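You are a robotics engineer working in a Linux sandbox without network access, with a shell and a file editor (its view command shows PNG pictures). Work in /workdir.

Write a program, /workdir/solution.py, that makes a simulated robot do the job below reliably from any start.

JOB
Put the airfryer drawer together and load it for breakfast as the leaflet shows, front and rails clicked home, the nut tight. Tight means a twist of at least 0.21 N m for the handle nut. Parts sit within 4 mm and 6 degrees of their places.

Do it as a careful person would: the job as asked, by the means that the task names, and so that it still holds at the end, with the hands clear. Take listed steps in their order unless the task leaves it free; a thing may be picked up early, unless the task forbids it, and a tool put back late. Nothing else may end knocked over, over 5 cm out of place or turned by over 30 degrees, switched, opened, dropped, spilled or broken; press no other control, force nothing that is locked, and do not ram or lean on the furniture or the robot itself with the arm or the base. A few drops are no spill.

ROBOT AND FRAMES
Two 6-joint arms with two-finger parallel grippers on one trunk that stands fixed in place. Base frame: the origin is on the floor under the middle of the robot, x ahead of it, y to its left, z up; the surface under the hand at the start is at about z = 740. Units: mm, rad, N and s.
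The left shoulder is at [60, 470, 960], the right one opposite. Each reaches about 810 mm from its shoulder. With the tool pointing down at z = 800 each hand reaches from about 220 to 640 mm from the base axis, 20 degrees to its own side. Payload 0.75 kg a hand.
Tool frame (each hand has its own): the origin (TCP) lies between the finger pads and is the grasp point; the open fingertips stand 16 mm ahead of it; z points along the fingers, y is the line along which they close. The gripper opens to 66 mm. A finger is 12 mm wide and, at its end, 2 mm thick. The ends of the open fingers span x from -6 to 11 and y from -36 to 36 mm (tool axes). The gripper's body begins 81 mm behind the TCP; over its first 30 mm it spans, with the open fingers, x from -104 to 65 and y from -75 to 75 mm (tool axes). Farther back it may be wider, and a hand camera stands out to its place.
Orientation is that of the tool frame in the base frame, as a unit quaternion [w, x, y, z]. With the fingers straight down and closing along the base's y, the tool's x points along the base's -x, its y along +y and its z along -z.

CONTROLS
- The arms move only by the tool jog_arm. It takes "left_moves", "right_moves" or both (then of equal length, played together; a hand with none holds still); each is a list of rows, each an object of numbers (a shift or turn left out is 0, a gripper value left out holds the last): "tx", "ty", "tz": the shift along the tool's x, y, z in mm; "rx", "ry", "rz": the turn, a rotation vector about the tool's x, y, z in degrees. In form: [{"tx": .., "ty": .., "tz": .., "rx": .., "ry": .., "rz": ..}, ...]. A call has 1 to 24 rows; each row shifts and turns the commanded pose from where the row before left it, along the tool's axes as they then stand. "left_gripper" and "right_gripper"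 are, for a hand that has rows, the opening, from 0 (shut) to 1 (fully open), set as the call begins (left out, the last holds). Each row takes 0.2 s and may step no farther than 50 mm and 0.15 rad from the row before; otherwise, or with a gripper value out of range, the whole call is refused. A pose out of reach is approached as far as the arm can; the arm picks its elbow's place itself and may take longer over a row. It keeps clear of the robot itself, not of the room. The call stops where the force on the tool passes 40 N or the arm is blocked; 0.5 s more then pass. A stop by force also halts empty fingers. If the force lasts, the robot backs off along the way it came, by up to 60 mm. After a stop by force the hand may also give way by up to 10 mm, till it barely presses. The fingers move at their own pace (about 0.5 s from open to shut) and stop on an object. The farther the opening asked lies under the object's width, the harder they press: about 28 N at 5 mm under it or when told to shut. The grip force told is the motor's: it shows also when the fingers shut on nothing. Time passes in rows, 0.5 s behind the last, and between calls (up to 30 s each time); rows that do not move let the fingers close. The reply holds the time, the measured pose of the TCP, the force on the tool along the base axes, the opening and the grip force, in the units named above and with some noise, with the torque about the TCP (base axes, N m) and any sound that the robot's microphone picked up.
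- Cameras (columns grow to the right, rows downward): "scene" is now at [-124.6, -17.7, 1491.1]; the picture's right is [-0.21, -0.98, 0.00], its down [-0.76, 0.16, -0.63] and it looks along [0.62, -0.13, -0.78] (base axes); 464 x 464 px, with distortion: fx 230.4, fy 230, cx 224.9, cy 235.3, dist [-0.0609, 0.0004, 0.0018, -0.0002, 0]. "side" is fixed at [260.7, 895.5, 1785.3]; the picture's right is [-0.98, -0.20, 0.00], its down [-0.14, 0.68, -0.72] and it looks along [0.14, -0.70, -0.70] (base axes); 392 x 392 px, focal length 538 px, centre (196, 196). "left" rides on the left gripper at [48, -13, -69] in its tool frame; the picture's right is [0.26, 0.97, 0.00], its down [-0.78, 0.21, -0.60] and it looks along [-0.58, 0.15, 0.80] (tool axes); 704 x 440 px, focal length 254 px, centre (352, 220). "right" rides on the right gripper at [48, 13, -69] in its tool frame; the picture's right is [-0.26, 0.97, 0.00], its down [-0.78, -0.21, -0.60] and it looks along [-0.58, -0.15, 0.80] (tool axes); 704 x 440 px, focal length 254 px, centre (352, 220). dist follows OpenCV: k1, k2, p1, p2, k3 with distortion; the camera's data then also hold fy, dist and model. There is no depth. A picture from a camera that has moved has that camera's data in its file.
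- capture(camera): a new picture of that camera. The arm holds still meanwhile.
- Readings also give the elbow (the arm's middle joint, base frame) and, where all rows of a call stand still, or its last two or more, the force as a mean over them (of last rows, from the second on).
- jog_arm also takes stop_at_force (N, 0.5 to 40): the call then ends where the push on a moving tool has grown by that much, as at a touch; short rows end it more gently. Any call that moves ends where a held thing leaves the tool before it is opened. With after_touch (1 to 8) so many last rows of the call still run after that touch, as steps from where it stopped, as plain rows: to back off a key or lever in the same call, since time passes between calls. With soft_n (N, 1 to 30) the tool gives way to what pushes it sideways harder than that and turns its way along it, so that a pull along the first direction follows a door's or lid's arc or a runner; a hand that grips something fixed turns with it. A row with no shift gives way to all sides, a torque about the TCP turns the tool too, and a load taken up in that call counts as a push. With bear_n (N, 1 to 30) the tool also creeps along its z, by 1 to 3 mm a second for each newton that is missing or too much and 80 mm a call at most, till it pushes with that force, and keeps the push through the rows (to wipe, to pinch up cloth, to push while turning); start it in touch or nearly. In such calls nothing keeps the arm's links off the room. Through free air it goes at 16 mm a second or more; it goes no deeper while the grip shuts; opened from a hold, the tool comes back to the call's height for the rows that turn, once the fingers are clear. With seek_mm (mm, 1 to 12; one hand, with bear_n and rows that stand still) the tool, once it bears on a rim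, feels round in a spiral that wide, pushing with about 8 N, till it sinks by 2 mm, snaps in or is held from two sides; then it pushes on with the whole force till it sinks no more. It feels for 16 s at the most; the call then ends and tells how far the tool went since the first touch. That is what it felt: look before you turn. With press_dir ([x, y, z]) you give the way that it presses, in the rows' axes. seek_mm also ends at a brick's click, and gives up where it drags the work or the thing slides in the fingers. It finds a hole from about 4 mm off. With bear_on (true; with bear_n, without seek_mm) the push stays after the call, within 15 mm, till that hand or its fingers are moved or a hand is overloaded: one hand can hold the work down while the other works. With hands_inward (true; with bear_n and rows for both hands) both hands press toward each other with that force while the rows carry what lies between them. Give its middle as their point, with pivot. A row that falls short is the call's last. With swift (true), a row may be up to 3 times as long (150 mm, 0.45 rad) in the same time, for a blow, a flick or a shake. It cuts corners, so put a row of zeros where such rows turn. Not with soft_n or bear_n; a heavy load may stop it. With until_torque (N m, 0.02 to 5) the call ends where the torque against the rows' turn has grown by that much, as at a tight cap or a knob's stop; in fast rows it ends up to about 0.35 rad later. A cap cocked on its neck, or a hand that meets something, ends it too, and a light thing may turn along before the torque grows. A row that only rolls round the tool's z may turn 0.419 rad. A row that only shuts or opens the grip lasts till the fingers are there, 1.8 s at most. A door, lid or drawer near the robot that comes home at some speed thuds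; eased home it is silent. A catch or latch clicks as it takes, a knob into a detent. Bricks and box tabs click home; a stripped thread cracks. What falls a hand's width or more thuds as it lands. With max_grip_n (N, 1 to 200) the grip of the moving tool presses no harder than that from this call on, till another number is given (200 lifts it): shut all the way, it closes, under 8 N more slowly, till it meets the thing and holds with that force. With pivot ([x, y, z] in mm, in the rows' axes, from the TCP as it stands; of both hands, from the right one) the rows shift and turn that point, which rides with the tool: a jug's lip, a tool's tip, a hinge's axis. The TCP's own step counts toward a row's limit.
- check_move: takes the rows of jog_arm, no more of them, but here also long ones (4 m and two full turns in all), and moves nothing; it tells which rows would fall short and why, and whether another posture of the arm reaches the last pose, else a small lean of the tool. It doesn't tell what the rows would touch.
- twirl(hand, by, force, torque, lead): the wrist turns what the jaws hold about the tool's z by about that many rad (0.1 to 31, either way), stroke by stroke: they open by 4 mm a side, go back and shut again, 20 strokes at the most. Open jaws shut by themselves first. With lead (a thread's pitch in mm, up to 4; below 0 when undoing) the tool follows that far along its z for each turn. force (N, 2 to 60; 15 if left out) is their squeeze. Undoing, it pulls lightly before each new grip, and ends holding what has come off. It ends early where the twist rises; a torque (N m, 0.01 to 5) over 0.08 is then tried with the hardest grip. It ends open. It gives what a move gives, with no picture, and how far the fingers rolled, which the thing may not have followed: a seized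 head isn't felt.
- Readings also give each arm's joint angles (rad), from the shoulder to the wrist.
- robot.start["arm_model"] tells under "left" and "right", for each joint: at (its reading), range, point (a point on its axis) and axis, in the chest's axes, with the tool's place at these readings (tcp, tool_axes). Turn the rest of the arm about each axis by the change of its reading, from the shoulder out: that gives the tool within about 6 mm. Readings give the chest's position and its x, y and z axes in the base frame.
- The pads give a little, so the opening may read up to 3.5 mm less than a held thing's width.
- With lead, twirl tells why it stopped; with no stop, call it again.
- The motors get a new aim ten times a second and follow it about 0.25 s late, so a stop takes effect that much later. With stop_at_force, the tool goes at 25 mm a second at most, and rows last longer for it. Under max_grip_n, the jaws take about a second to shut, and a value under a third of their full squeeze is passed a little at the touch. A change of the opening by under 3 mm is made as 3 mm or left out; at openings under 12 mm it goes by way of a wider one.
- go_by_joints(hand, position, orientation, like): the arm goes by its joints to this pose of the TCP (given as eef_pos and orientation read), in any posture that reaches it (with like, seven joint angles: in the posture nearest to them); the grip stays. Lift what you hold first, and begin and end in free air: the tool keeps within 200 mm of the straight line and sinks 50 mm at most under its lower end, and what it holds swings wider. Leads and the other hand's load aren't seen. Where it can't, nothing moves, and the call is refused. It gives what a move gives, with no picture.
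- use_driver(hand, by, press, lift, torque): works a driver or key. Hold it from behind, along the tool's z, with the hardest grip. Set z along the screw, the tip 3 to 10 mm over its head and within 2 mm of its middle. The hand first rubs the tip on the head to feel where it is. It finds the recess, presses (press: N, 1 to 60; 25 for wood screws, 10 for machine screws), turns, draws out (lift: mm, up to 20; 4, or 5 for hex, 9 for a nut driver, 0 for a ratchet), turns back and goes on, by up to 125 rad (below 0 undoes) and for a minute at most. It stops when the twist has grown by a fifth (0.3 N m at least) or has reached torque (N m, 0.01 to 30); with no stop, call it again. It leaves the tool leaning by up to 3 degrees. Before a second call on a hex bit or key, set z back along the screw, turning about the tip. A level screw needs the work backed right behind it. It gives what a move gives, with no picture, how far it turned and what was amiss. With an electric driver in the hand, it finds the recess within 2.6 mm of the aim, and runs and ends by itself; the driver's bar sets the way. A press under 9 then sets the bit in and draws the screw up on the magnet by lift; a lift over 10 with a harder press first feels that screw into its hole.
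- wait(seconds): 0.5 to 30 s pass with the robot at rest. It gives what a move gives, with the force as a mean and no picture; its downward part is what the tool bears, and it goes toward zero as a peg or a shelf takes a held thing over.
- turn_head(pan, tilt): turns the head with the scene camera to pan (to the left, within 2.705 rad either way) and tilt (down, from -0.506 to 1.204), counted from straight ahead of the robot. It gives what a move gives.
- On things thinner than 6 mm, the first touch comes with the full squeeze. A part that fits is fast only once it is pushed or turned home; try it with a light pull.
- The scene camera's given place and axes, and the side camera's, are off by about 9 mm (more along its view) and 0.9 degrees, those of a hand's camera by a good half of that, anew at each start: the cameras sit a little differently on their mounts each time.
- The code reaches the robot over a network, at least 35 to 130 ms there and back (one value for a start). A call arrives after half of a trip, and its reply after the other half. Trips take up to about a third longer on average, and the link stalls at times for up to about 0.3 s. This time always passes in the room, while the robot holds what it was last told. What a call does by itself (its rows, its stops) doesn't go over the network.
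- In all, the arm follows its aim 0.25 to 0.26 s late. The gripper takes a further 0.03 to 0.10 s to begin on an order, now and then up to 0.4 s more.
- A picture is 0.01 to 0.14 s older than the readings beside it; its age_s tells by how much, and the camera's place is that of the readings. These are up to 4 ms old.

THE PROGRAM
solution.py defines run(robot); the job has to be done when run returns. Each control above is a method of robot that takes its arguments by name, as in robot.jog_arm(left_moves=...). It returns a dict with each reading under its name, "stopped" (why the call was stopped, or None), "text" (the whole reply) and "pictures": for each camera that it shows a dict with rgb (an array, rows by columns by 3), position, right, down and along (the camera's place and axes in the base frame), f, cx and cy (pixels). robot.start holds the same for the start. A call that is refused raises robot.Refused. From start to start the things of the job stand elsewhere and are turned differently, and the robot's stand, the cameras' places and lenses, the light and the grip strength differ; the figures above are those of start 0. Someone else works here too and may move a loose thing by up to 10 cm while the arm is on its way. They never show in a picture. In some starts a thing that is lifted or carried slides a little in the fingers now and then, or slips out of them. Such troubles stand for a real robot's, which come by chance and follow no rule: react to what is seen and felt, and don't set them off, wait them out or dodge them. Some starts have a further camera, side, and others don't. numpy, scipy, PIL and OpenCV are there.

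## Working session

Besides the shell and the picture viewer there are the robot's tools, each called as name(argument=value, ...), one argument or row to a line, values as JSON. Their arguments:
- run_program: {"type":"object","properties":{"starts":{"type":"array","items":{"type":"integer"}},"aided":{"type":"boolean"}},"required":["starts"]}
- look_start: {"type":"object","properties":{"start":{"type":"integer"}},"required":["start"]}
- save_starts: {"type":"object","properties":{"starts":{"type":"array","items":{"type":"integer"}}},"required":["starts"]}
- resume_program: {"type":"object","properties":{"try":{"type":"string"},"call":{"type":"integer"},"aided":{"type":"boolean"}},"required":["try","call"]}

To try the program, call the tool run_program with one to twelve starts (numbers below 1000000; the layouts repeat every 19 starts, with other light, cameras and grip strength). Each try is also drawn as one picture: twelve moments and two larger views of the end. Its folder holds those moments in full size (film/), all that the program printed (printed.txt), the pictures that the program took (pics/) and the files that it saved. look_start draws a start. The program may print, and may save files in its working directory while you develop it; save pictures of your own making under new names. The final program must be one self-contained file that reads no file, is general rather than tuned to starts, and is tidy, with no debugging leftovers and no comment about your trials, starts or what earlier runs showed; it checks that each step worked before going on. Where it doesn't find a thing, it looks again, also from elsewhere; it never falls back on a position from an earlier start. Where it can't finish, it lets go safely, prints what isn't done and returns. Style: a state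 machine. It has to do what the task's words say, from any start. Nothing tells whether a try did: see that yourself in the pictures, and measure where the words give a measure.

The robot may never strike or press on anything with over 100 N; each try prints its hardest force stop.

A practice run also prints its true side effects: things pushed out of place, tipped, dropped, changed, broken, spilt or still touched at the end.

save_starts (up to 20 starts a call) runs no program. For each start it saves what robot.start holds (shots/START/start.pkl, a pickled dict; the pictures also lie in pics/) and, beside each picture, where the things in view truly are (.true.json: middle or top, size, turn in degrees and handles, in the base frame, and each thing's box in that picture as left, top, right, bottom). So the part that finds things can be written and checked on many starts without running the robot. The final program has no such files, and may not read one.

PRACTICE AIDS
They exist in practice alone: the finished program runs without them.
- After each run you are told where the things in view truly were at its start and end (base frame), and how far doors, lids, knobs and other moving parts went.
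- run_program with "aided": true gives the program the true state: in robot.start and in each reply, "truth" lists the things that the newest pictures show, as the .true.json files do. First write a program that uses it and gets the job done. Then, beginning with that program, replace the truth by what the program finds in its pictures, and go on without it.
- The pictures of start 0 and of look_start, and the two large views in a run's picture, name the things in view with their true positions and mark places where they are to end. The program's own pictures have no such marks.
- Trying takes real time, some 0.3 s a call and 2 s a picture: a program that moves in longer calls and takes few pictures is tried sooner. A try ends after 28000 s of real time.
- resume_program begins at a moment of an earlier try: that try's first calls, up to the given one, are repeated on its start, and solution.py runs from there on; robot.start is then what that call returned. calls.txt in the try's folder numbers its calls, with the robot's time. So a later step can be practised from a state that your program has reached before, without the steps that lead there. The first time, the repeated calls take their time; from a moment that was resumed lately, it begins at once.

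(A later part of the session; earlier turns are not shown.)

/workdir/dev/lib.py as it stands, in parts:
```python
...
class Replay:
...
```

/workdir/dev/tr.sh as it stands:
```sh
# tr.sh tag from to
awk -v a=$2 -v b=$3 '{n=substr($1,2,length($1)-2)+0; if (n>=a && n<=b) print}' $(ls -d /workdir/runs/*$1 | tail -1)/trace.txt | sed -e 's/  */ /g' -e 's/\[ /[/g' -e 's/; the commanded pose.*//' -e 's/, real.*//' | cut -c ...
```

```bash
cd /workdir/dev; grep -n -E "firm|== (reach_nut|slacken|straighten|inspect|arrange|drag|fetch)|sits (handle|nut|front)" ../runs/068_start1012/trace.txt | sed -e 's/  */ /g' -e 's/, real.*//' | cut -c1-150 | head -120
```

```text
4:[33] == arrange (86 s
5:[33] == fetch rail cost 4.3 left lean 90 at [-40. 2.5 13. ] > handover to [ 328.8 -355.1] (86 s
23:[81] == arrange (187 s
24:[81] == fetch rail cost 0.3 left lean 10 at [ 0. 0. 11.] to [543.7 223.1] (187 s
33:[108] == arrange (244 s
34:[108] == drag (244 s
47:[140] == arrange (294 s
48:[140] == fetch front cost 2.3 right lean 0 at [ 0. 0. 76.] final (294 s
73:[186] sits front [-0.2 -0.2 0.2] rot[ 0.1 0. -0.3]
74:[186] == fetch handle cost 0.3 right lean 0 at [32. 0. 9.] final (364 s
96:[238] sits handle [-1.4 -0. 2.3] rot[ 0.3 6. -0.4]
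97:[238] == fetch nut cost 0.1 right lean 0 at [ 0. 0. 10.] final (443 s
117:[276] sits nut [-0.1 -0.3 0.9] rot[ 0.3 -0.2 -0. ]
118:[276] == reach_nut (503 s
120:[300] firm 0.05 height 0.9 handle -0.5
121:[312] firm 0.01 height 0.9 handle 0.6
122:[327] firm 0.01 height 0.5 handle -0.3
123:[341] firm 0.03 height 0.3 handle -0.5
124:[356] firm 0.02 height -0.2 handle 0.4
125:[371] firm 0.00 height -0.5 handle 0.4
126:[382] firm 0.03 height -1.0 handle 0.3
127:[397] firm 0.04 height -1.5 handle -0.6
128:[409] firm 0.10 height -1.9 handle -0.6
129:[421] firm 0.07 height -2.1 handle 0.4
130:[432] firm 0.07 height -2.5 handle -0.2
131:[446] firm 0.02 height -2.6 handle -0.7
132:[458] firm 0.07 height -2.9 handle -2.0
133:[470] firm 0.05 height -3.6 handle -3.2
134:[481] firm 0.06 height -3.9 handle -4.4
135:[494] firm 0.08 height -4.4 handle -5.6
137:[510] firm 0.34 height -5.0 handle -6.7
138:[510] == slacken (977 s
142:[529] == straighten (1010 s
147:[551] == reach_nut (1046 s
150:[575] firm 0.34 height -5.1 handle -6.6
151:[575] == slacken (1090 s
155:[598] == straighten (1132 s
160:[620] == reach_nut (1166 s
163:[647] firm 0.34 height -5.1 handle 1.8
165:[658] firm 0.34 height -5.1 handle 1.8
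167:[667] firm 0.34 height -5.1 handle 1.8
169:[677] firm 0.34 height -5.1 handle 1.8
171:[682] firm 0.34 height -5.2 handle 1.8
173:[687] firm 0.34 height -5.2 handle 1.8
175:[692] firm 0.34 height -5.2 handle 1.8
177:[704] firm 0.34 height -5.2 handle 1.8
178:[710] firm 0.48 height -5.1 handle 1.8
180:[718] firm 0.34 height -5.2 handle 1.8
182:[728] firm 0.34 height -5.1 handle 1.8
184:[736] firm 0.34 height -5.0 handle 1.8
185:[740] firm 0.40 height -4.9 handle 1.8
187:[749] firm 0.34 height -5.0 handle 1.8
189:[757] firm 0.34 height -4.9 handle 1.8
190:[758] == arrange (1422 s
191:[758] == fetch plate cost 0.3 left lean 10 at [ 0. 0. 39.] final (1422 s
224:[825] == fetch teal mould cost 0.4 left lean 21 at [ -5.5 -20.4 33. ] final (1523 s
241:[860] == fetch teal mould cost 0.1 left lean 6 at [ 5.5 20.4 33. ] final (1575 s
259:[900] == fetch orange mould cost 0.0 left lean 6 at [ 5.5 -20.4 33. ] final (1633 s
276:[935] == fetch orange mould cost 0.1 left lean 12 at [21.1 0. 33. ] final (1684 s
294:[968] == fetch rail cost 0.1 right lean 0 at [ 0. 0. 11.] final (1736 s
321:[1019] == fetch rail cost 0.0 left lean 0 at [ 0. 0. 11.] final (1818 s
348:[1068] == fetch spit cost 1.4 right lean 20 at [0. 0. 0.5] final (1891 s
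374:[1116] == fetch spit cost 1.4 right lean 10 at [0. 0. 0.5] final (1963 s
406:[1178] == fetch spit cost 0.7 right lean 10 at [0. 0. 0.5] final (2053 s
432:[1229] == fetch spit cost 1.0 right lean 10 at [0. 0. 0.5] final (2141 s
456:[1272] == inspect (2212 s
458:[1277] sits front [-0.1 0.1 0.2] rot[ 0. -0.1 -0. ]
459:[1277] sits handle [-1.2 6.8 3.2] rot[-7.1 5.3 1.3]
460:[1277] sits nut [-0.3 0.1 -5.8] rot[ 0.4 0.6 -1. ]
```

```bash
cd /workdir/dev; sh tr.sh 068_start1012 505 650 200; cat show.py | head -30
```

```text
[510] firm 0.34 height -5.0 handle -6.7
[510] == slacken (977 s
[511] look l board:0.86/31 pan:0.81/35 front:0.83/90 nut:0.82/43 handle:0.76/77 
[515] look l board:0.86/32 pan:0.81/37 front:0.83/89 nut:0.80/43 handle:0.77/79 
[522] look l board:0.86/31 pan:0.80/37 front:0.83/90 nut:0.80/42 handle:0.77/75 
[529] == straighten (1010 s
[532] look l board:0.86/26 pan:0.81/37 front:0.84/59 mould:0.77/26 handle:0.80/63 
[541] look l 
[544] look l 
[547] look l handle:0.79/26 
[551] == reach_nut (1046 s
[554] look l board:0.86/34 pan:0.82/38 front:0.82/107 nut:0.84/32 handle:0.32/56 
[569] jog_arm: stopped in row 9 (left hand): the torque grew by the amount asked
[575] firm 0.34 height -5.1 handle -6.6
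[575] == slacken (1090 s
[576] look l pan:0.81/35 front:0.82/92 nut:0.80/42 handle:0.78/77 
[584] look l pan:0.80/39 front:0.83/92 nut:0.82/42 handle:0.78/76 
[590] look l pan:0.80/37 front:0.82/90 nut:0.80/41 handle:0.78/75 
[598] == straighten (1132 s
[601] look l board:0.86/26 pan:0.82/37 front:0.84/60 mould:0.77/25 handle:0.81/62 
[610] look l handle:0.80/26 
[613] look l handle:0.80/25 
[616] look l handle:0.78/25 
[620] == reach_nut (1166 s
[623] look l board:0.83/34 pan:0.80/39 front:0.81/106 nut:0.82/32 handle:0.23/52 
[640] jog_arm: stopped in row 10 (left hand): the torque grew by the amount asked
[647] firm 0.34 height -5.1 handle 1.8
"""show.py tag n n ... : pictures with the state after tracking them (-b: before, -r raw, -z=part: zoom on the part)"""
from lib import *
a=[x for x in sys.argv[2:] if not x.startswith('-')];R=Replay(sys.argv[1]);C=R.captures();ims=[];lab=[]
Z=[x[3:] for x in sys.argv if x.startswith('-z=')]
if not a: print(C);sys.exit()
for n in map(int,a):
    n=max(c for c in C if c<=n);w,p=R.at(n)
    if '-b' not in sys.argv: seen=track(w,p);print(n,' '.join(f'{t.name}:{v.share:.2f}/{v.amount:.0f}' for t,v in seen.items()))
    things=[] if '-r' in sys.argv else None
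    if Z:
        t=R.job.plan.part if Z[0]=='plan' else getattr(w,Z[0]);X=apply(inv(p.camera.T),t.middle);z=np.clip(130/(t.shape.radius*254/X[2]),1,4)
        ims.append(overlay(w,p,z,p.project(X),(470,340),g=.6,things=things))
    else: ims.append(overlay(w,p,1.,g=.6,things=things))
    lab.append(n)
sheet(ims,3 if Z else 2,'/workdir/view/s.png',lab)
```

```bash
cd /workdir/dev; export OMP_NUM_THREADS=1 OPENBLAS_NUM_THREADS=1 PYTHONPATH=.:$PYTHONPATH; python3 show.py 068_start1012 601 606 610 616 623 647 | cut -c1-200
```

```text
601 board:0.86/26 pan:0.82/37 front:0.84/60 nut:0.85/23 teal mould:0.78/8 orange mould:0.77/25 handle:0.81/62
601 board:0.86/26 pan:0.82/37 front:0.84/60 nut:0.85/23 teal mould:0.78/8 orange mould:0.77/25 handle:0.81/62
610 board:0.82/8 orange mould:0.80/15 handle:0.80/26
616 board:0.79/10 handle:0.77/25
623 board:0.83/34 pan:0.80/39 front:0.81/106 nut:0.82/32 teal mould:0.70/15 orange mould:0.82/11 handle:0.23/52 rail:0.84/19
642 board:0.86/26 pan:0.80/39 front:0.79/71 nut:0.81/43 orange mould:0.86/6 handle:0.23/60
```

View /workdir/view/s.png

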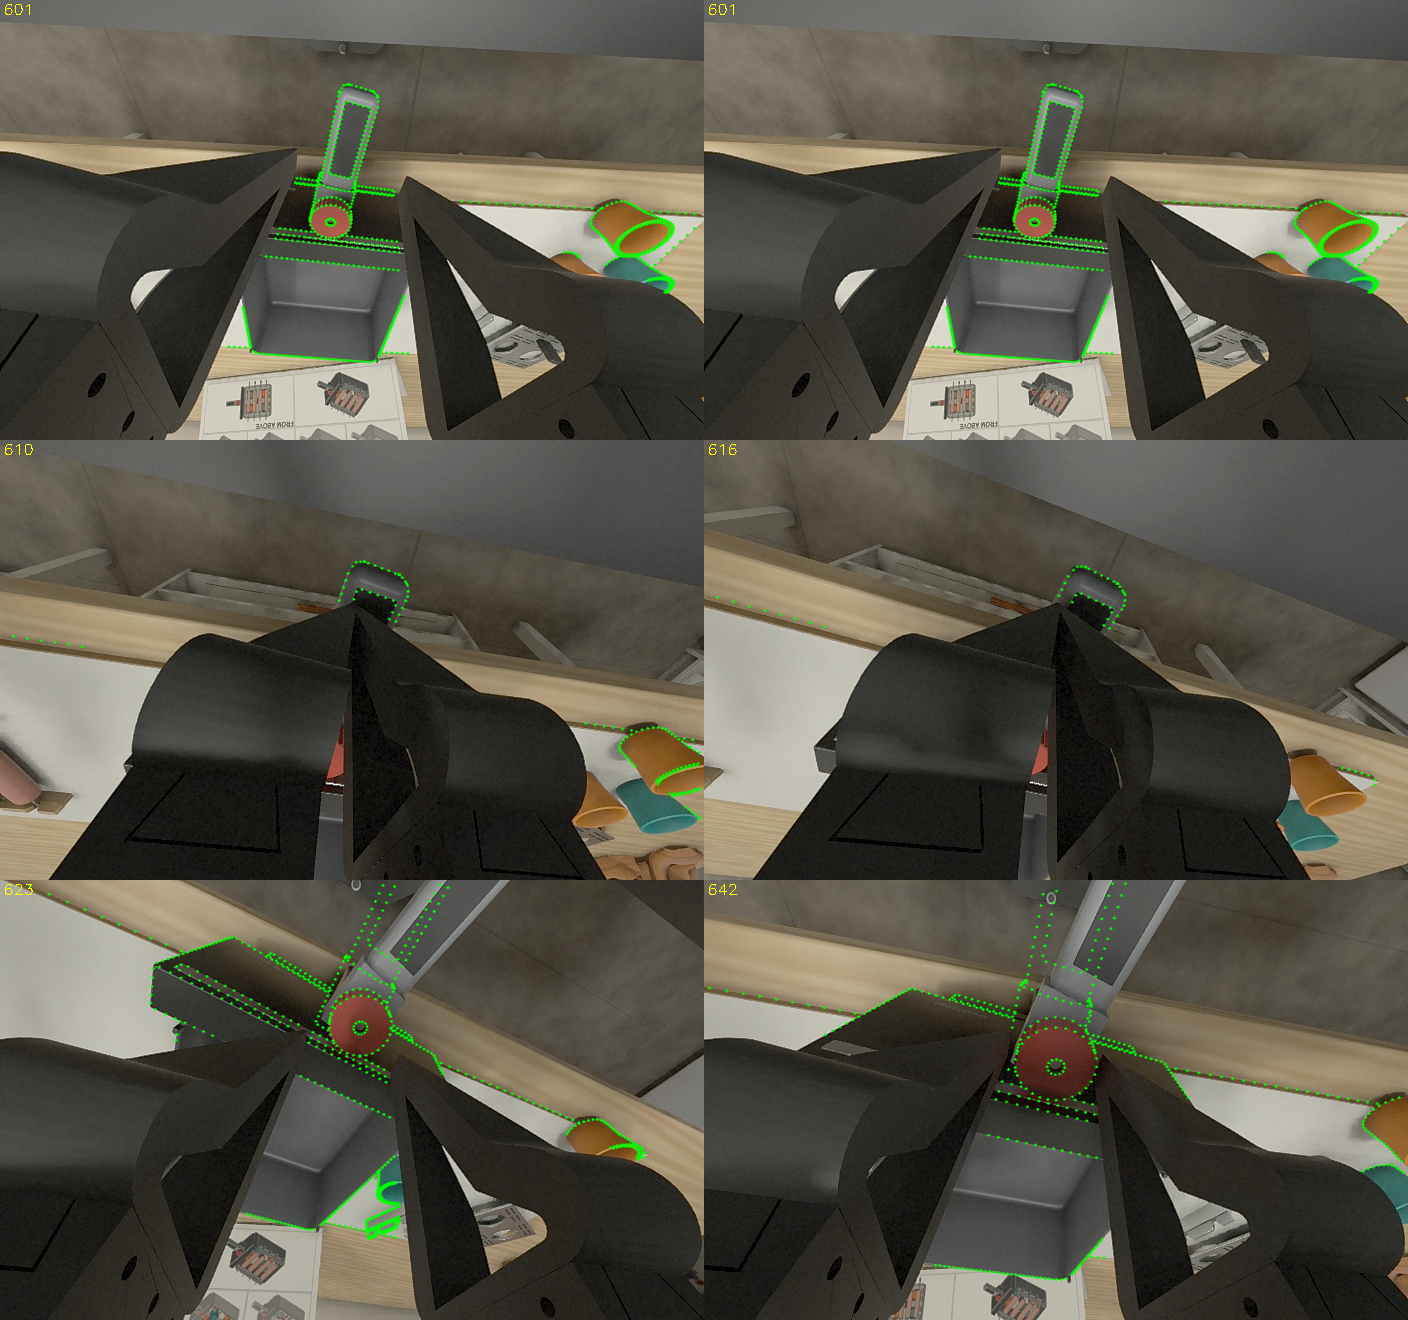

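```bash
cd /workdir/dev; export OMP_NUM_THREADS=1 OPENBLAS_NUM_THREADS=1 PYTHONPATH=.:$PYTHONPATH; cat lib.py; cat src/f_sight.py 2>/dev/null | head -1; sed -n 95,222p ../src/f_sight.py
```

```text
import glob,sys,pickle,time,json
sys.path.insert(0,'/workdir/dev')
for _f in sorted(glob.glob('/workdir/src/*.py')): exec(compile(open(_f).read(),_f,'exec'),globals())
from sheet import sheet,gam
np.set_printoptions(precision=2,suppress=True,linewidth=170)
def overlay(w,pic,z=1,ctr=None,size=None,g=.7,fingers=False,things=None):
    im=gam(pic.rgb,g);size=size or tuple(int(v*z) for v in pic.size);ctr=pic.size/2-.5 if ctr is None else ctr;o=np.array(size)/2-.5-z*np.array(ctr)
    im=cv2.warpAffine(im,np.array([[z,0,o[0]],[0,z,o[1]]],float),size,flags=cv2.INTER_CUBIC);C=inv(pic.camera.T)
    for t in (w.things if things is None else things):
        e=w.in_view(pic,t)
        if not len(e): continue
        for p in pic.project(apply(C@t.T,e.point)): cv2.circle(im,tuple(((p*z+o)*16).astype(int)),12,(0,255,0),-1,cv2.LINE_AA,4)
    if fingers:
        for h in w.hands.values():
            if h.camera is pic.camera:
                for s,T in h.bodies()[:2]:
                    X=apply(C@T,s.skin)
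                    for p in pic.project(X[X[:,2]>5]): cv2.circle(im,tuple((np.clip(p*z+o,-99,3000)*16).astype(int)),12,(255,0,255),-1,cv2.LINE_AA,4)
    return im
exec(open('/workdir/dev/t_log.py').read())
np.set_printoptions(precision=2,suppress=True,linewidth=170)
def folder(tag): return sorted(glob.glob(f'/workdir/runs/*{tag}'))[-1]
def load(tag):
    f=open(folder(tag)+'/log.pk','rb');L=[]
    while True:
        try: L.append(pickle.load(f))
        except Exception: return L
def truth_of(start):
    out={}
    for c in ('scene','side','left','right'):
        try: T=json.load(open(f'/workdir/shots/{start%19}/pics/000_{c}.true.json'))['things']
        except Exception: continue
        for t in T: out[t['name'],tuple(t['centre'])]=t
    return list(out.values())
class Replay:
    Refused=ValueError
    def __init__(s,tag): s.log=load(tag);s.start=s.log[0][3];s.k=0
    def set(s,r): s.r=dict(r,pictures={k:dict(v,rgb=cv2.imdecode(v['rgb'],1)) for k,v in r['pictures'].items()});return list(r['pictures'])[0]
    def until_capture(s,w):
        while True:
            s.k+=1
            if s.k>=len(s.log): return None
            n,c,a,r,S=s.log[s.k]
            if c=='capture': return s.set(r)
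            for a in w.rig.arms.values(): a.read(r)
    def capture(s,camera): return s.r
    def captures(s): return [e[0] for e in s.log if e[1]=='capture']
    def at(s,n):
        """World as it was before capture n, and that picture."""
        e=[e for e in s.log if e[0]==n and e[1]=='capture'][0];s.job=thaw(e[4],s);w=s.job.world;name=s.set(e[3])
        return w,w.take(w.hands.get(name))
def state(tag,n):
    R=Replay(tag);return thaw(open(folder(tag)+f'/state_{n}.pk','rb').read(),R),R
def pp(T): return f'({T[0,3]:.0f},{T[1,3]:.0f},{yaw_of(T)/DEG:.0f})'
def true_at(R,n,name):
    return [(e[0],t['centre'],t['yaw'],t['tilt']) for e in R.log if e[0]==n for t in e[3].get('truth',[]) if t['name']==TN[name]]

    def match(self, edges, poses, blur):
        """How well edges lie on the picture's own, for each of many poses of their frame in the camera's."""
        scores = []
        for T in np.array_split(poses.astype(np.float32), len(poses) // 2000 + 1):
            turn = T[:, :3, :3].transpose(0, 2, 1)
            X = edges.point.astype(np.float32) @ turn + T[:, None, :3, 3]
            across = np.cross(X, edges.along.astype(np.float32) @ turn)
            across *= np.sign(np.sum(across * (edges.out.astype(np.float32) @ turn), -1, keepdims=True))
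            way = np.round(np.arctan2(across[..., 1], across[..., 0]) * BINS / (2 * np.pi)).astype(int)
            layer = np.where(edges.tone == 0, BINS + way % BINS, (way + (edges.tone > 0) * (BINS // 2)) % BINS)
            uv = self.project(X)
            pixel = np.clip(uv + .5, 0, self.size - 1).astype(int)
            near = np.exp(-.5 * np.square(self.gaps[layer, pixel[..., 1], pixel[..., 0]] / blur))
            scores.append(np.where(self.free(uv), near, .35) @ edges.weight / edges.weight.sum())
        return np.concatenate(scores)


class Edges:
    """Samples of edges in some frame: each one's point, direction, way out of the part, tone and weight."""

    def __init__(self, point, along, out, tone, weight):
        self.point, self.along, self.out, self.tone, self.weight = point, along, out, tone, weight

    def __len__(self):
        return len(self.point)

    def pick(self, chosen):
        return Edges(self.point[chosen], self.along[chosen], self.out[chosen], self.tone[chosen], self.weight[chosen])

    def thinned(self, most):
        """At most so many samples of equal weight."""
        total = np.cumsum(self.weight)
        if len(self) <= most:
            return self
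        few = self.pick(np.searchsorted(total, (np.arange(most) + .5) / most * total[-1]))
        few.weight = np.full(most, total[-1] / most)
        return few

    def moved(self, T):
        return Edges(apply(T, self.point), self.along @ T[:3, :3].T, self.out @ T[:3, :3].T, self.tone, self.weight)

    @staticmethod
    def joined(many):
        return Edges(*(np.concatenate([getattr(e, key) for e in many]) for key in ('point', 'along', 'out', 'tone', 'weight')))


def edges_of(shape, eye, focal):
    """The edges that a shape shows to an eye in its frame, weighted by their length in pixels."""
    view = eye - shape.point
    first, second = np.sum(unit(view) * shape.n1, 1), np.sum(unit(view) * shape.n2, 1)
    mark = shape.sharp < 0
    crease = (first > 0) & (second > 0) & (shape.sharp > 0)
    pixels = focal * shape.length * np.linalg.norm(np.cross(unit(view), shape.along), axis=1) / np.linalg.norm(view, axis=1)
    edges = Edges(shape.point, shape.along, shape.n1 * ~mark[:, None] + shape.n2, np.where(crease, 0, shape.tone),
                  np.where(crease, shape.sharp, 1) * shape.weight * np.minimum(pixels, 8) / 8)
    edges = edges.pick(np.where(mark, first > .15, crease | (first * second < 0)))
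    return edges.pick(~shape.hides(eye, edges.point))


def finger_edges(width, eye):
    """The edges of both fingers in the tool's frame, but for the inner ones of a finger that turns its face away."""
    rows = []
    for k in (1, -1):
        for n, (a, b, out) in enumerate(FINGER_EDGES):
            if n == 2 or k * eye[1] < width / 2 - 8:
                for t in np.linspace(.04, .96, 5 if n == 0 else 14):
                    rows.append(np.r_[(a + (b - a) * t + [0, width / 2, 0]) * [1, k, 1], unit(b - a) * [1, k, 1], out])
    rows = np.array(rows)
    return Edges(rows[:, :3], rows[:, 3:6], rows[:, 6:], np.full(len(rows), -1), np.ones(len(rows)))


class Trace:
    """The edges of one frame in one picture, as the filter now has them, and the picture's edges beside them."""

    def __init__(self, picture, frame, edges, reach=0):
        C, room = picture.camera.T, edges.moved(frame.T)
        X = apply(inv(C), room.point)
        uv = picture.project(X)
        along = unit(picture.project(X + .1 * room.along @ C[:3, :3]) - uv)
        normal = along[:, ::-1] * [-1, 1]
        normal *= np.sign(np.sum(normal * (picture.project(X + .1 * room.out @ C[:3, :3]) - uv), 1) + 1e-12)[:, None]
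        slope = picture.focal[0] / X[:, 2:] * np.c_[normal, -np.sum(normal * X[:, :2], 1) / X[:, 2]] @ C[:3, :3].T
        self.J, self.weight = np.c_[slope, np.cross(room.point - CENTRE, slope)], edges.weight
        self.G = frame.motion() - picture.camera.motion()
        if reach:
            self.place, self.clear = picture.edges_across(uv, normal, edges.tone, reach)

    def doubt(self, P):
        """By how many pixels the edges may be off."""
        return np.sqrt(np.average(np.sum(self.J @ (self.G @ P @ self.G.T) * self.J, 1), weights=self.weight))

    def pull(self, shift, blur):
        """Where the picture's edges draw each sample from the given shift, and how surely."""
        off = self.place - shift[:, None]
        near = self.clear * np.exp(-.5 * np.square(off / blur))
        total = near.sum(1)
        return shift + (near * off).sum(1) / (total + 1e-9), total / (total + .15)


def fit(known, picture, edges, start=None, doubt=None):
    """Updates the filter so that the edges of some frames lie on the picture's; tells what share of each does."""
    prior, frames = known.x.copy(), list(edges)
    if start is not None:
        known.x = start.copy()
    blurs = np.array([np.clip(doubt or Trace(picture, f, edges[f]).doubt(known.P), 1.2, 7) for f in frames])
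    while True:
        traces = [Trace(picture, f, edges[f], int(2.5 * b + 1.5)) for f, b in zip(frames, blurs)]
        G = np.vstack([t.G for t in traces])
        cross = known.P @ G.T
        S, linear, shift = G @ cross, G @ (known.x - prior), np.zeros(len(G))
        for _ in range(4):
            H, b, support = np.zeros((len(G), len(G))), np.zeros(len(G)), {}
            for k, (frame, trace, blur) in enumerate(zip(frames, traces, blurs)):
                own = slice(6 * k, 6 * k + 6)
                target, sure = trace.pull(trace.J @ shift[own], blur)
                support[frame] = float(np.average(sure, weights=trace.weight))
                weight = sure * trace.weight / blur ** 2 / (1 + trace.weight.sum() / 150)
                H[own, own], b[own] = trace.J.T @ (trace.J * weight[:, None]), trace.J.T @ (weight * target)
            gain = np.linalg.inv(np.eye(len(G)) + H @ S)
            change = cross @ (gain @ (b + H @ linear))
            shift = G @ change - linear
        known.x = prior + change
        if blurs.max() <= .8:
            P = known.P - cross @ gain @ H @ cross.T
            known.P = (P + P.T) / 2
            return support
        blurs = np.maximum(blurs * .72, .8)
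```

```bash
cd /workdir/dev; export OMP_NUM_THREADS=1 OPENBLAS_NUM_THREADS=1 PYTHONPATH=.:$PYTHONPATH; cat ../src/g_world.py; grep -n "def regain" -A42 ../src/h_find.py; cat > tmp.py <<'E'
from lib import *
R=Replay('068_start1012')
for n,c,a,r,S in R.log:
    if 528<=n<=556 or 597<=n<=624:
        tr={t['name']:t for t in r.get('truth',[])}
        h,p=tr.get('drawer handle'),tr.get('fryer pan')
        print(n,c,'w',r.get('left_grip_width'),r.get('left_eef_pos'),'grip' ,a.get('left_gripper'),(h['centre'],h['yaw'],h['tilt']) if h and c=='capture' else '',(p['centre'],p['yaw']) if p and c=='capture' else '')
E
python3 tmp.py | cut -c1-190
```

```text
# ---------------------------------------------------------------- the world: hands, parts, and looking at them

AIM_PIXEL = np.array([0., -.38, 1.])


class World:
    def __init__(self, robot):
        self.rig, self.known, self.rng = Rig(robot), Filter(), np.random.default_rng(0)
        self.hands = {side: Hand(self.known, arm) for side, arm in self.rig.arms.items()}
        self.scene_camera = None
        self.board, self.pan, self.front, self.handle, self.nut, self.plate = (Thing(self.known, *what) for what in (
            ('board', 'grey'), ('pan', 'dark'), ('front', 'dark'), ('handle', 'slate'), ('nut', 'red'), ('plate', 'black')))
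        self.moulds = [Thing(self.known, 'mould', colour) for colour in ('teal', 'teal', 'orange', 'orange')]
        self.rails = [Thing(self.known, 'rail', 'grey') for _ in range(2)]
        self.spits = [Thing(self.known, 'spit', 'pink') for _ in range(4)]
        self.parts = [self.pan, self.front, self.plate, self.nut, *self.moulds, *self.spits, self.handle, *self.rails]
        self.leaflet = [self.front, self.handle, self.nut, self.plate, *self.moulds, *self.rails, *self.spits]
        self.front.seat = Seat(self.pan, (107.5, 0, 10), 25.4, 18., push=16., feel=4., aside=12.)
        self.handle.seat = Seat(self.front, (26.4, 0, 45), 30., 4.5, feel=5., aside=10., over=10.)
        self.nut.seat = Seat(self.front, (26.4, 0, 69), 6.5, 3.7, feel=6., aside=10., over=10.)
        self.plate.seat = Seat(self.pan, (0, 0, 3.6), 68., 6., play=2.)
        for mould, (x, y) in zip(self.moulds, ((-45, 36), (45, -36), (45, 36), (-45, -36))):
            mould.seat = Seat(self.plate, (x, y, 0), 15., 6.)
        for rail, y in zip(self.rails, (78.5, -78.5)):
            rail.seat = Seat(self.pan, (0, y, 65.6), 17.4, 8., push=19., feel=3.)
        for spit, x in zip(self.spits, (-60, -20, 20, 60)):
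            spit.seat = Seat(self.pan, (x, -.5, 83.3), 10., 4.5)
        self.nut_tight = False

    @property
    def things(self):
        return [thing for thing in [self.board] + self.parts if thing.found]

    def binds(self, part):
        """Whether the part is the front, on the tongues of the pan. Lifted from there, it may take the pan along."""
        return part is self.front and part.seat.has_caught(part)

    def other(self, hand):
        return self.hands['left' if hand.arm.side == 'right' else 'right']

    def share_out(self):
        """Of two loose parts that are alike, the one more to the left gets the seat that is more to the left."""
        for a, b in (self.moulds[:2], self.moulds[2:], self.rails):
            crossed = (a.middle[1] - b.middle[1]) * (a.seat.T[1, 3] - b.seat.T[1, 3]) < 0
            if crossed and all(part.found and part.parent is None and not part.misses for part in (a, b)):
                i, j = self.leaflet.index(a), self.leaflet.index(b)
                self.leaflet[i], self.leaflet[j], a.seat, b.seat = b, a, b.seat, a.seat

    def allow_for_shove(self, hand):
        """If a hand that looks down, where its readings are best known, seems far off them, it is the board that has been
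        shifted, with all that lies on it."""
        drift, together = self.known.x[hand.drift][:2], np.zeros((len(self.known.x), 6))
        if np.linalg.norm(drift) > 15 and hand.T[2, 2] < -.7 and not self.other(hand).held:
            for thing in self.things:
                if thing.parent is None:
                    thing.nominal = pose((*-drift, 0)) @ thing.nominal
                    thing.loosen(spread((1., 1., 0), (0, 0, .5)))
                    together[thing.block] = hinged(spread((3., 3., 0), (0, 0, 1.)), thing.T[:3, 3] - CENTRE)
            self.known.loosen(slice(None), together)
            drift[:] = 0

    # room

    def obstacles(self, but=(), hands=None):
        """Shapes and poses of all that is known, but for some things or hands and what rides on them."""
        bodies = [(thing.shape, thing.T) for thing in self.things if not any(thing is one or thing.rides_on(one) for one in but)]
        return bodies + [body for hand in (self.hands.values() if hands is None else hands) if hand not in but for body in hand.bodies()]

    def room(self, bodies, obstacles, enough=30., need=-np.inf):
        """How far bodies keep from obstacles, the table and what stands behind the board."""
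        corners = np.vstack([apply(T, shape.all) for shape, T in bodies])
        least = min(enough, corners[:, 2].min() - TABLE_TOP)
        if self.board.found:
            behind = apply(inv(self.board.T), corners)
            least = min(least, np.min(BOARD_HALF[1] + 95 + .3 * behind[:, 2] - behind[:, 1]))
        return least_gap(bodies, obstacles, least, need)

    def clear(self, bodies, obstacles, need):
        return self.room(bodies, obstacles, need, need) >= need

    # pictures

    def take(self, hand=None):
        """A picture from a hand's camera, or from the head's."""
        name = hand.arm.side if hand else 'scene'
        data = self.rig.call('capture', camera=name)['pictures'][name]
        C = pose(data['position'], square_up(np.c_[data['right'], data['down'], data['along']]))
        if hand:
            hand.see(C)
        elif self.scene_camera is None:
            self.scene_camera = Camera(self.known, C, spread(9., .8))
        for each in self.hands.values():
            each.catch_up()
        camera = hand.camera if hand else self.scene_camera
        camera.picture = Picture(data, camera)
        return camera.picture

    def in_view(self, picture, thing):
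        """The edges of a thing that a picture should show."""
        C, T = picture.camera.T, thing.T
        edges = edges_of(thing.shape, apply(inv(T), C[:3, 3]), picture.focal[0])
        X = apply(inv(C) @ T, edges.point)
        edges = edges.pick((X[:, 2] > 25) & picture.within(picture.project(X)))
        blinds = [(other.shape, other.T, -.25) for other in self.things if other is not thing]
        for hand in self.hands.values():
            blinds += [(shape, B, 1.) for shape, B in hand.bodies()[:2 if picture.camera is hand.camera else 4]]
        for shape, B, margin in blinds:
            if len(edges):
                edges = edges.pick(~shape.hides(apply(inv(B), C[:3, 3]), apply(inv(B) @ T, edges.point), margin))
        return edges.thinned(260) if len(edges) else edges

    def views(self, hand, target, distance, heights=(90, 75, 60), rolls=range(0, 360, 20)):
        """Poses of the tool from which its camera has target clear of the fingers, with their joint angles."""
        aim = unit(hand.camera.local[:3, :3] @ AIM_PIXEL)
        side = unit(np.cross(aim, UP))
        for height in heights:
            for bearing in range(0, 360, 30) if height < 90 else (0,):
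                out = rz(bearing * DEG) @ ry(-height * DEG)[:, 0]
                level = rz(bearing * DEG)[:, 1]
                R0 = np.c_[-out, level, np.cross(-out, level)] @ np.c_[aim, side, np.cross(aim, side)].T
                for roll in rolls:
                    R = rot(out * roll * DEG) @ R0
                    T = pose(target + out * distance - R @ hand.camera.local[:3, 3], R)
                    q = hand.joints_for(T)
                    if hand.arm.reaches(T, q, 8):
                        yield T, q, (height, bearing)
50:def regain(world, picture, root, sigma, enough=1.):
51-    """Seeks a part or a hand that may have shifted by sigma, with all that rides on it, unless it has enough support.
52-    Keeps the new fit if that is the better one, and tells the support."""
53-    def in_view():
54-        edges = {thing: world.in_view(picture, thing) for thing in world.things if thing is root or thing.rides_on(root)}
55-        return {thing: e for thing, e in edges.items() if e.weight.sum() > 6}
56-
57-    def mean(support):
58-        return sum(support[thing] * e.weight.sum() for thing, e in edges.items()) / max(1, sum(e.weight.sum() for e in edges.values()))
59-
60-    known, edges = world.known, in_view()
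61-    before, old = (known.x.copy(), known.P.copy()), mean({thing: support_of(picture, thing, e) for thing, e in edges.items()})
62-    if not edges or old > enough:
63-        return old
64-    root.loosen(sigma)
65-    acquire(world, picture, edges)
66-    edges = in_view()
67-    new = mean(fit(known, picture, edges, doubt=1.5)) if edges else 0.
68-    if new < old + .06:
69-        known.x, known.P = before
70-    return max(old, new)
71-
72-
73-def support_of(picture, frame, edges):
74-    return float(np.average(Trace(picture, frame, edges, 3).pull(np.zeros(len(edges)), .8)[1], weights=edges.weight))
75-
76-
77-def track(world, picture):
78-    """Fits all that a picture should show, and tells the support for each such thing. If they don't fit well,
79-    it tries what comes of doubting the camera's place."""
80-    known, results = world.known, []
81-    before = known.x.copy(), known.P.copy()
82-    for doubted in (False, True):
83-        if doubted:
84-            known.x, known.P = before
85-            picture.camera.parent.loosen(spread(7., 1.5))
86-        seen = register(world, picture)
87-        loose = [sighting for thing, sighting in seen.items() if not thing.carried]
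88-        evidence, amount = sum(each.evidence for each in loose), sum(each.amount for each in loose)
89-        results.append((evidence - doubted * (4 + .03 * amount), known.x, known.P, seen))
90-        if evidence >= .27 * amount or picture.camera.parent is None:
91-            break
92-    _, known.x, known.P, seen = max(results, key=lambda result: result[0])
528 jog_arm w 36.0 [293.3, 19.6, 843.2] grip 0.5454545454545454  
529 jog_arm w 36.0 [293.1, 20.6, 902.5] grip None  
530 jog_arm w 41.9 [293.0, 20.9, 902.6] grip 0.6424242424242425  
531 jog_arm w 41.9 [230.5, 32.7, 907.5] grip None  
532 capture w None None grip None ([257.0, 27.0, 812.0], 166.0, 0) ([412.0, 3.0, 789.0], 172.0)
533 jog_arm w 41.9 [227.1, 24.8, 844.7] grip None  
534 jog_arm w 42.2 [225.1, 23.9, 831.2] grip None  
535 jog_arm w 42.2 [220.7, 23.6, 825.5] grip None  
536 jog_arm w 41.9 [219.9, 23.7, 824.2] grip None  
537 jog_arm w 42.2 [220.1, 23.5, 824.2] grip None  
538 jog_arm w 42.2 [220.4, 23.6, 824.7] grip None  
539 go_by_joints w 42.2 [221.7, 23.5, 826.6] grip None  
540 jog_arm w 0.0 [222.2, 24.3, 828.1] grip 0.0  
541 capture w None None grip None ([252.0, 23.0, 807.0], 169.0, 5) ([409.0, 4.0, 796.0], 173.0)
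542 jog_arm w 0.0 [222.4, 17.3, 833.0] grip None  
543 jog_arm w 0.0 [220.5, 16.2, 830.0] grip None  
544 capture w None None grip None ([250.0, 19.0, 808.0], 173.0, 4) ([408.0, 8.0, 794.0], 177.0)
545 jog_arm w 0.0 [220.7, 13.9, 830.5] grip None  
546 jog_arm w 0.0 [220.7, 11.9, 830.7] grip None  
547 capture w None None grip None ([250.0, 18.0, 809.0], 174.0, 3) ([408.0, 9.0, 793.0], 177.0)
548 jog_arm w 0.0 [220.4, 11.2, 829.8] grip None  
549 jog_arm w 0.0 [221.2, 9.1, 830.7] grip None  
550 jog_arm w 42.2 [220.3, 5.7, 833.6] grip 0.6424242424242425  
551 jog_arm w 42.6 [219.6, 8.3, 887.4] grip None  
552 jog_arm w 35.6 [220.2, 7.2, 887.3] grip 0.5454545454545454  
553 jog_arm w 35.6 [287.7, 15.3, 883.8] grip None  
554 capture w None None grip None ([250.0, 23.0, 812.0], 168.0, 0) ([406.0, 5.0, 789.0], 175.0)
555 jog_arm w 35.6 [286.0, 13.5, 869.6] grip None  
556 jog_arm w 35.6 [286.9, 15.0, 869.6] grip None  
597 jog_arm w 36.0 [285.2, 18.9, 843.4] grip 0.5454545454545454  
598 jog_arm w 36.0 [285.3, 18.4, 905.3] grip None  
599 jog_arm w 41.9 [284.3, 18.8, 905.3] grip 0.6424242424242425  
600 jog_arm w 41.9 [220.6, 29.4, 908.5] grip None  
601 capture w None None grip None ([250.0, 24.0, 812.0], 168.0, 0) ([406.0, 5.0, 789.0], 174.0)
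602 jog_arm w 41.9 [220.0, 22.4, 843.9] grip None  
603 jog_arm w 42.6 [216.6, 20.2, 829.2] grip None  
604 jog_arm w 42.2 [214.7, 20.6, 826.7] grip None  
605 jog_arm w 42.2 [214.2, 20.1, 825.8] grip None  
606 jog_arm w 41.6 [214.7, 19.5, 824.7] grip None  
607 jog_arm w 41.9 [214.3, 19.5, 824.4] grip None  
608 go_by_joints w 41.9 [214.2, 19.4, 824.8] grip None  
609 jog_arm w 0.0 [216.0, 19.5, 827.2] grip 0.0  
610 capture w None None grip None ([246.0, 21.0, 806.0], 171.0, 5) ([404.0, 7.0, 796.0], 176.0)
611 jog_arm w 0.0 [217.4, 15.3, 831.1] grip None  
612 jog_arm w 0.0 [215.6, 14.5, 828.5] grip None  
613 capture w None None grip None ([246.0, 19.0, 807.0], 173.0, 5) ([404.0, 8.0, 795.0], 177.0)
614 jog_arm w 0.0 [216.0, 12.0, 828.8] grip None  
615 jog_arm w 0.0 [216.4, 11.1, 829.7] grip None  
616 capture w None None grip None ([246.0, 18.0, 808.0], 173.0, 4) ([404.0, 8.0, 794.0], 177.0)
617 jog_arm w 0.0 [216.6, 9.8, 829.7] grip None  
618 jog_arm w 0.0 [216.0, 6.4, 828.6] grip None  
619 jog_arm w 42.6 [215.5, 5.1, 829.2] grip 0.6424242424242425  
620 jog_arm w 42.9 [217.3, 8.4, 884.2] grip None  
621 jog_arm w 35.6 [216.6, 8.2, 884.4] grip 0.5454545454545454  
622 jog_arm w 35.6 [284.8, 18.1, 879.4] grip None  
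623 capture w None None grip None ([247.0, 31.0, 812.0], 164.0, 0) ([403.0, 7.0, 789.0], 173.0)
624 jog_arm w 35.6 [282.1, 19.5, 868.6] grip None  
```

```bash
cd /workdir/runs; for d in 05[0-9]_* 06[0-9]_*; do if [ -f $d/trace.txt ]; then n=$(grep -c "== straighten" $d/trace.txt); f=$(grep -c "firm" $d/trace.txt); if [ $f -gt 0 ]; then if [ $n -gt 0 ]; then echo "$d $n before: $(grep -B1 '== slacken' $d/trace.txt | grep -o 'handle [-0-9.]*' | tr '\n' ' ') end: $(grep firm $d/trace.txt | tail -1 | grep -o 'handle.*') $(grep JUDGE $d/trace.txt | cut -d' ' -f5-)"; else echo -n "$(grep firm $d/trace.txt | tail -1 | grep -o 'handle.*' | cut -d' ' -f2) " >> /tmp/ends.txt; fi; fi; fi; done; cat /tmp/ends.txt; rm /tmp/ends.txt
```

```text
050_start409 1 before: handle -3.8  end: handle 0.9 worst 2.1 
052_start414 1 before: handle -4.8  end: handle -0.3 worst 2.1 
053_start432 1 before: handle -4.0  end: handle 1.2 worst 2.3 
054_start429 1 before: handle -5.2  end: handle 0.9 worst 329.5 mould[-1  3  0]y0t0 spit[  19 -201  -69]y-86t0 spit[  22 -241  -69]y-86t0 spit[  25 -281  -69]y-86t0 spit[  27 -321  -69]y-86t0
054_start451 1 before: handle -4.0  end: handle 1.1 worst 1.6 
056_start429 1 before: handle -5.0  end: handle 0.9 worst 2.3 
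056_start439 1 before: handle -4.3  end: handle 1.5 worst 2.6 
056_start454 1 before: handle -4.0  end: handle 1.7 worst 1.7 
056_start457 1 before: handle -5.3  end: handle 0.2 worst 2.0 
066_start459 1 before: handle -4.3  end: handle 0.7 worst 2.8 
066_start460 1 before: handle -4.8  end: handle 1.8 worst 2.2 
068_start1012 2 before: handle -6.7 handle -6.6  end: handle 1.8 worst 4.2 handle[ 0 -4  0]y-9t0
068_start1018 1 before: handle -4.2  end: handle 1.1 worst 1.6 
068_start214 1 before: handle -4.8  end: handle 0.5 worst 1.9 
068_start403 1 before: handle -4.5  end: handle 0.8 worst 2.2 
-2.9 -3.3 -3.5 -3.3 -3.6 -2.8 -4.4 -3.1 -0.6 -2.8 -3.2 -1.3 -2.8 -2.3 -3.1 -2.8 -3.2 -3.0 -2.7 -2.6 -2.8 -3.6 -2.9 -3.2 -3.1 -2.4 -1.4 -3.1 -3.8 -2.9 -2.3 -2.4 -1.3 -3.4 -3.4 -3.6 -3.1 -2.8 -3.5 -1.9 -2.0 -3.8 -1.4 -2.8 -2.7 -3.5 -3.6 -3.1 -3.5 -3.8 -2.9 -3.5 -2.9 -2.7 -3.4 -2.4 -3.1 -2.9 
```

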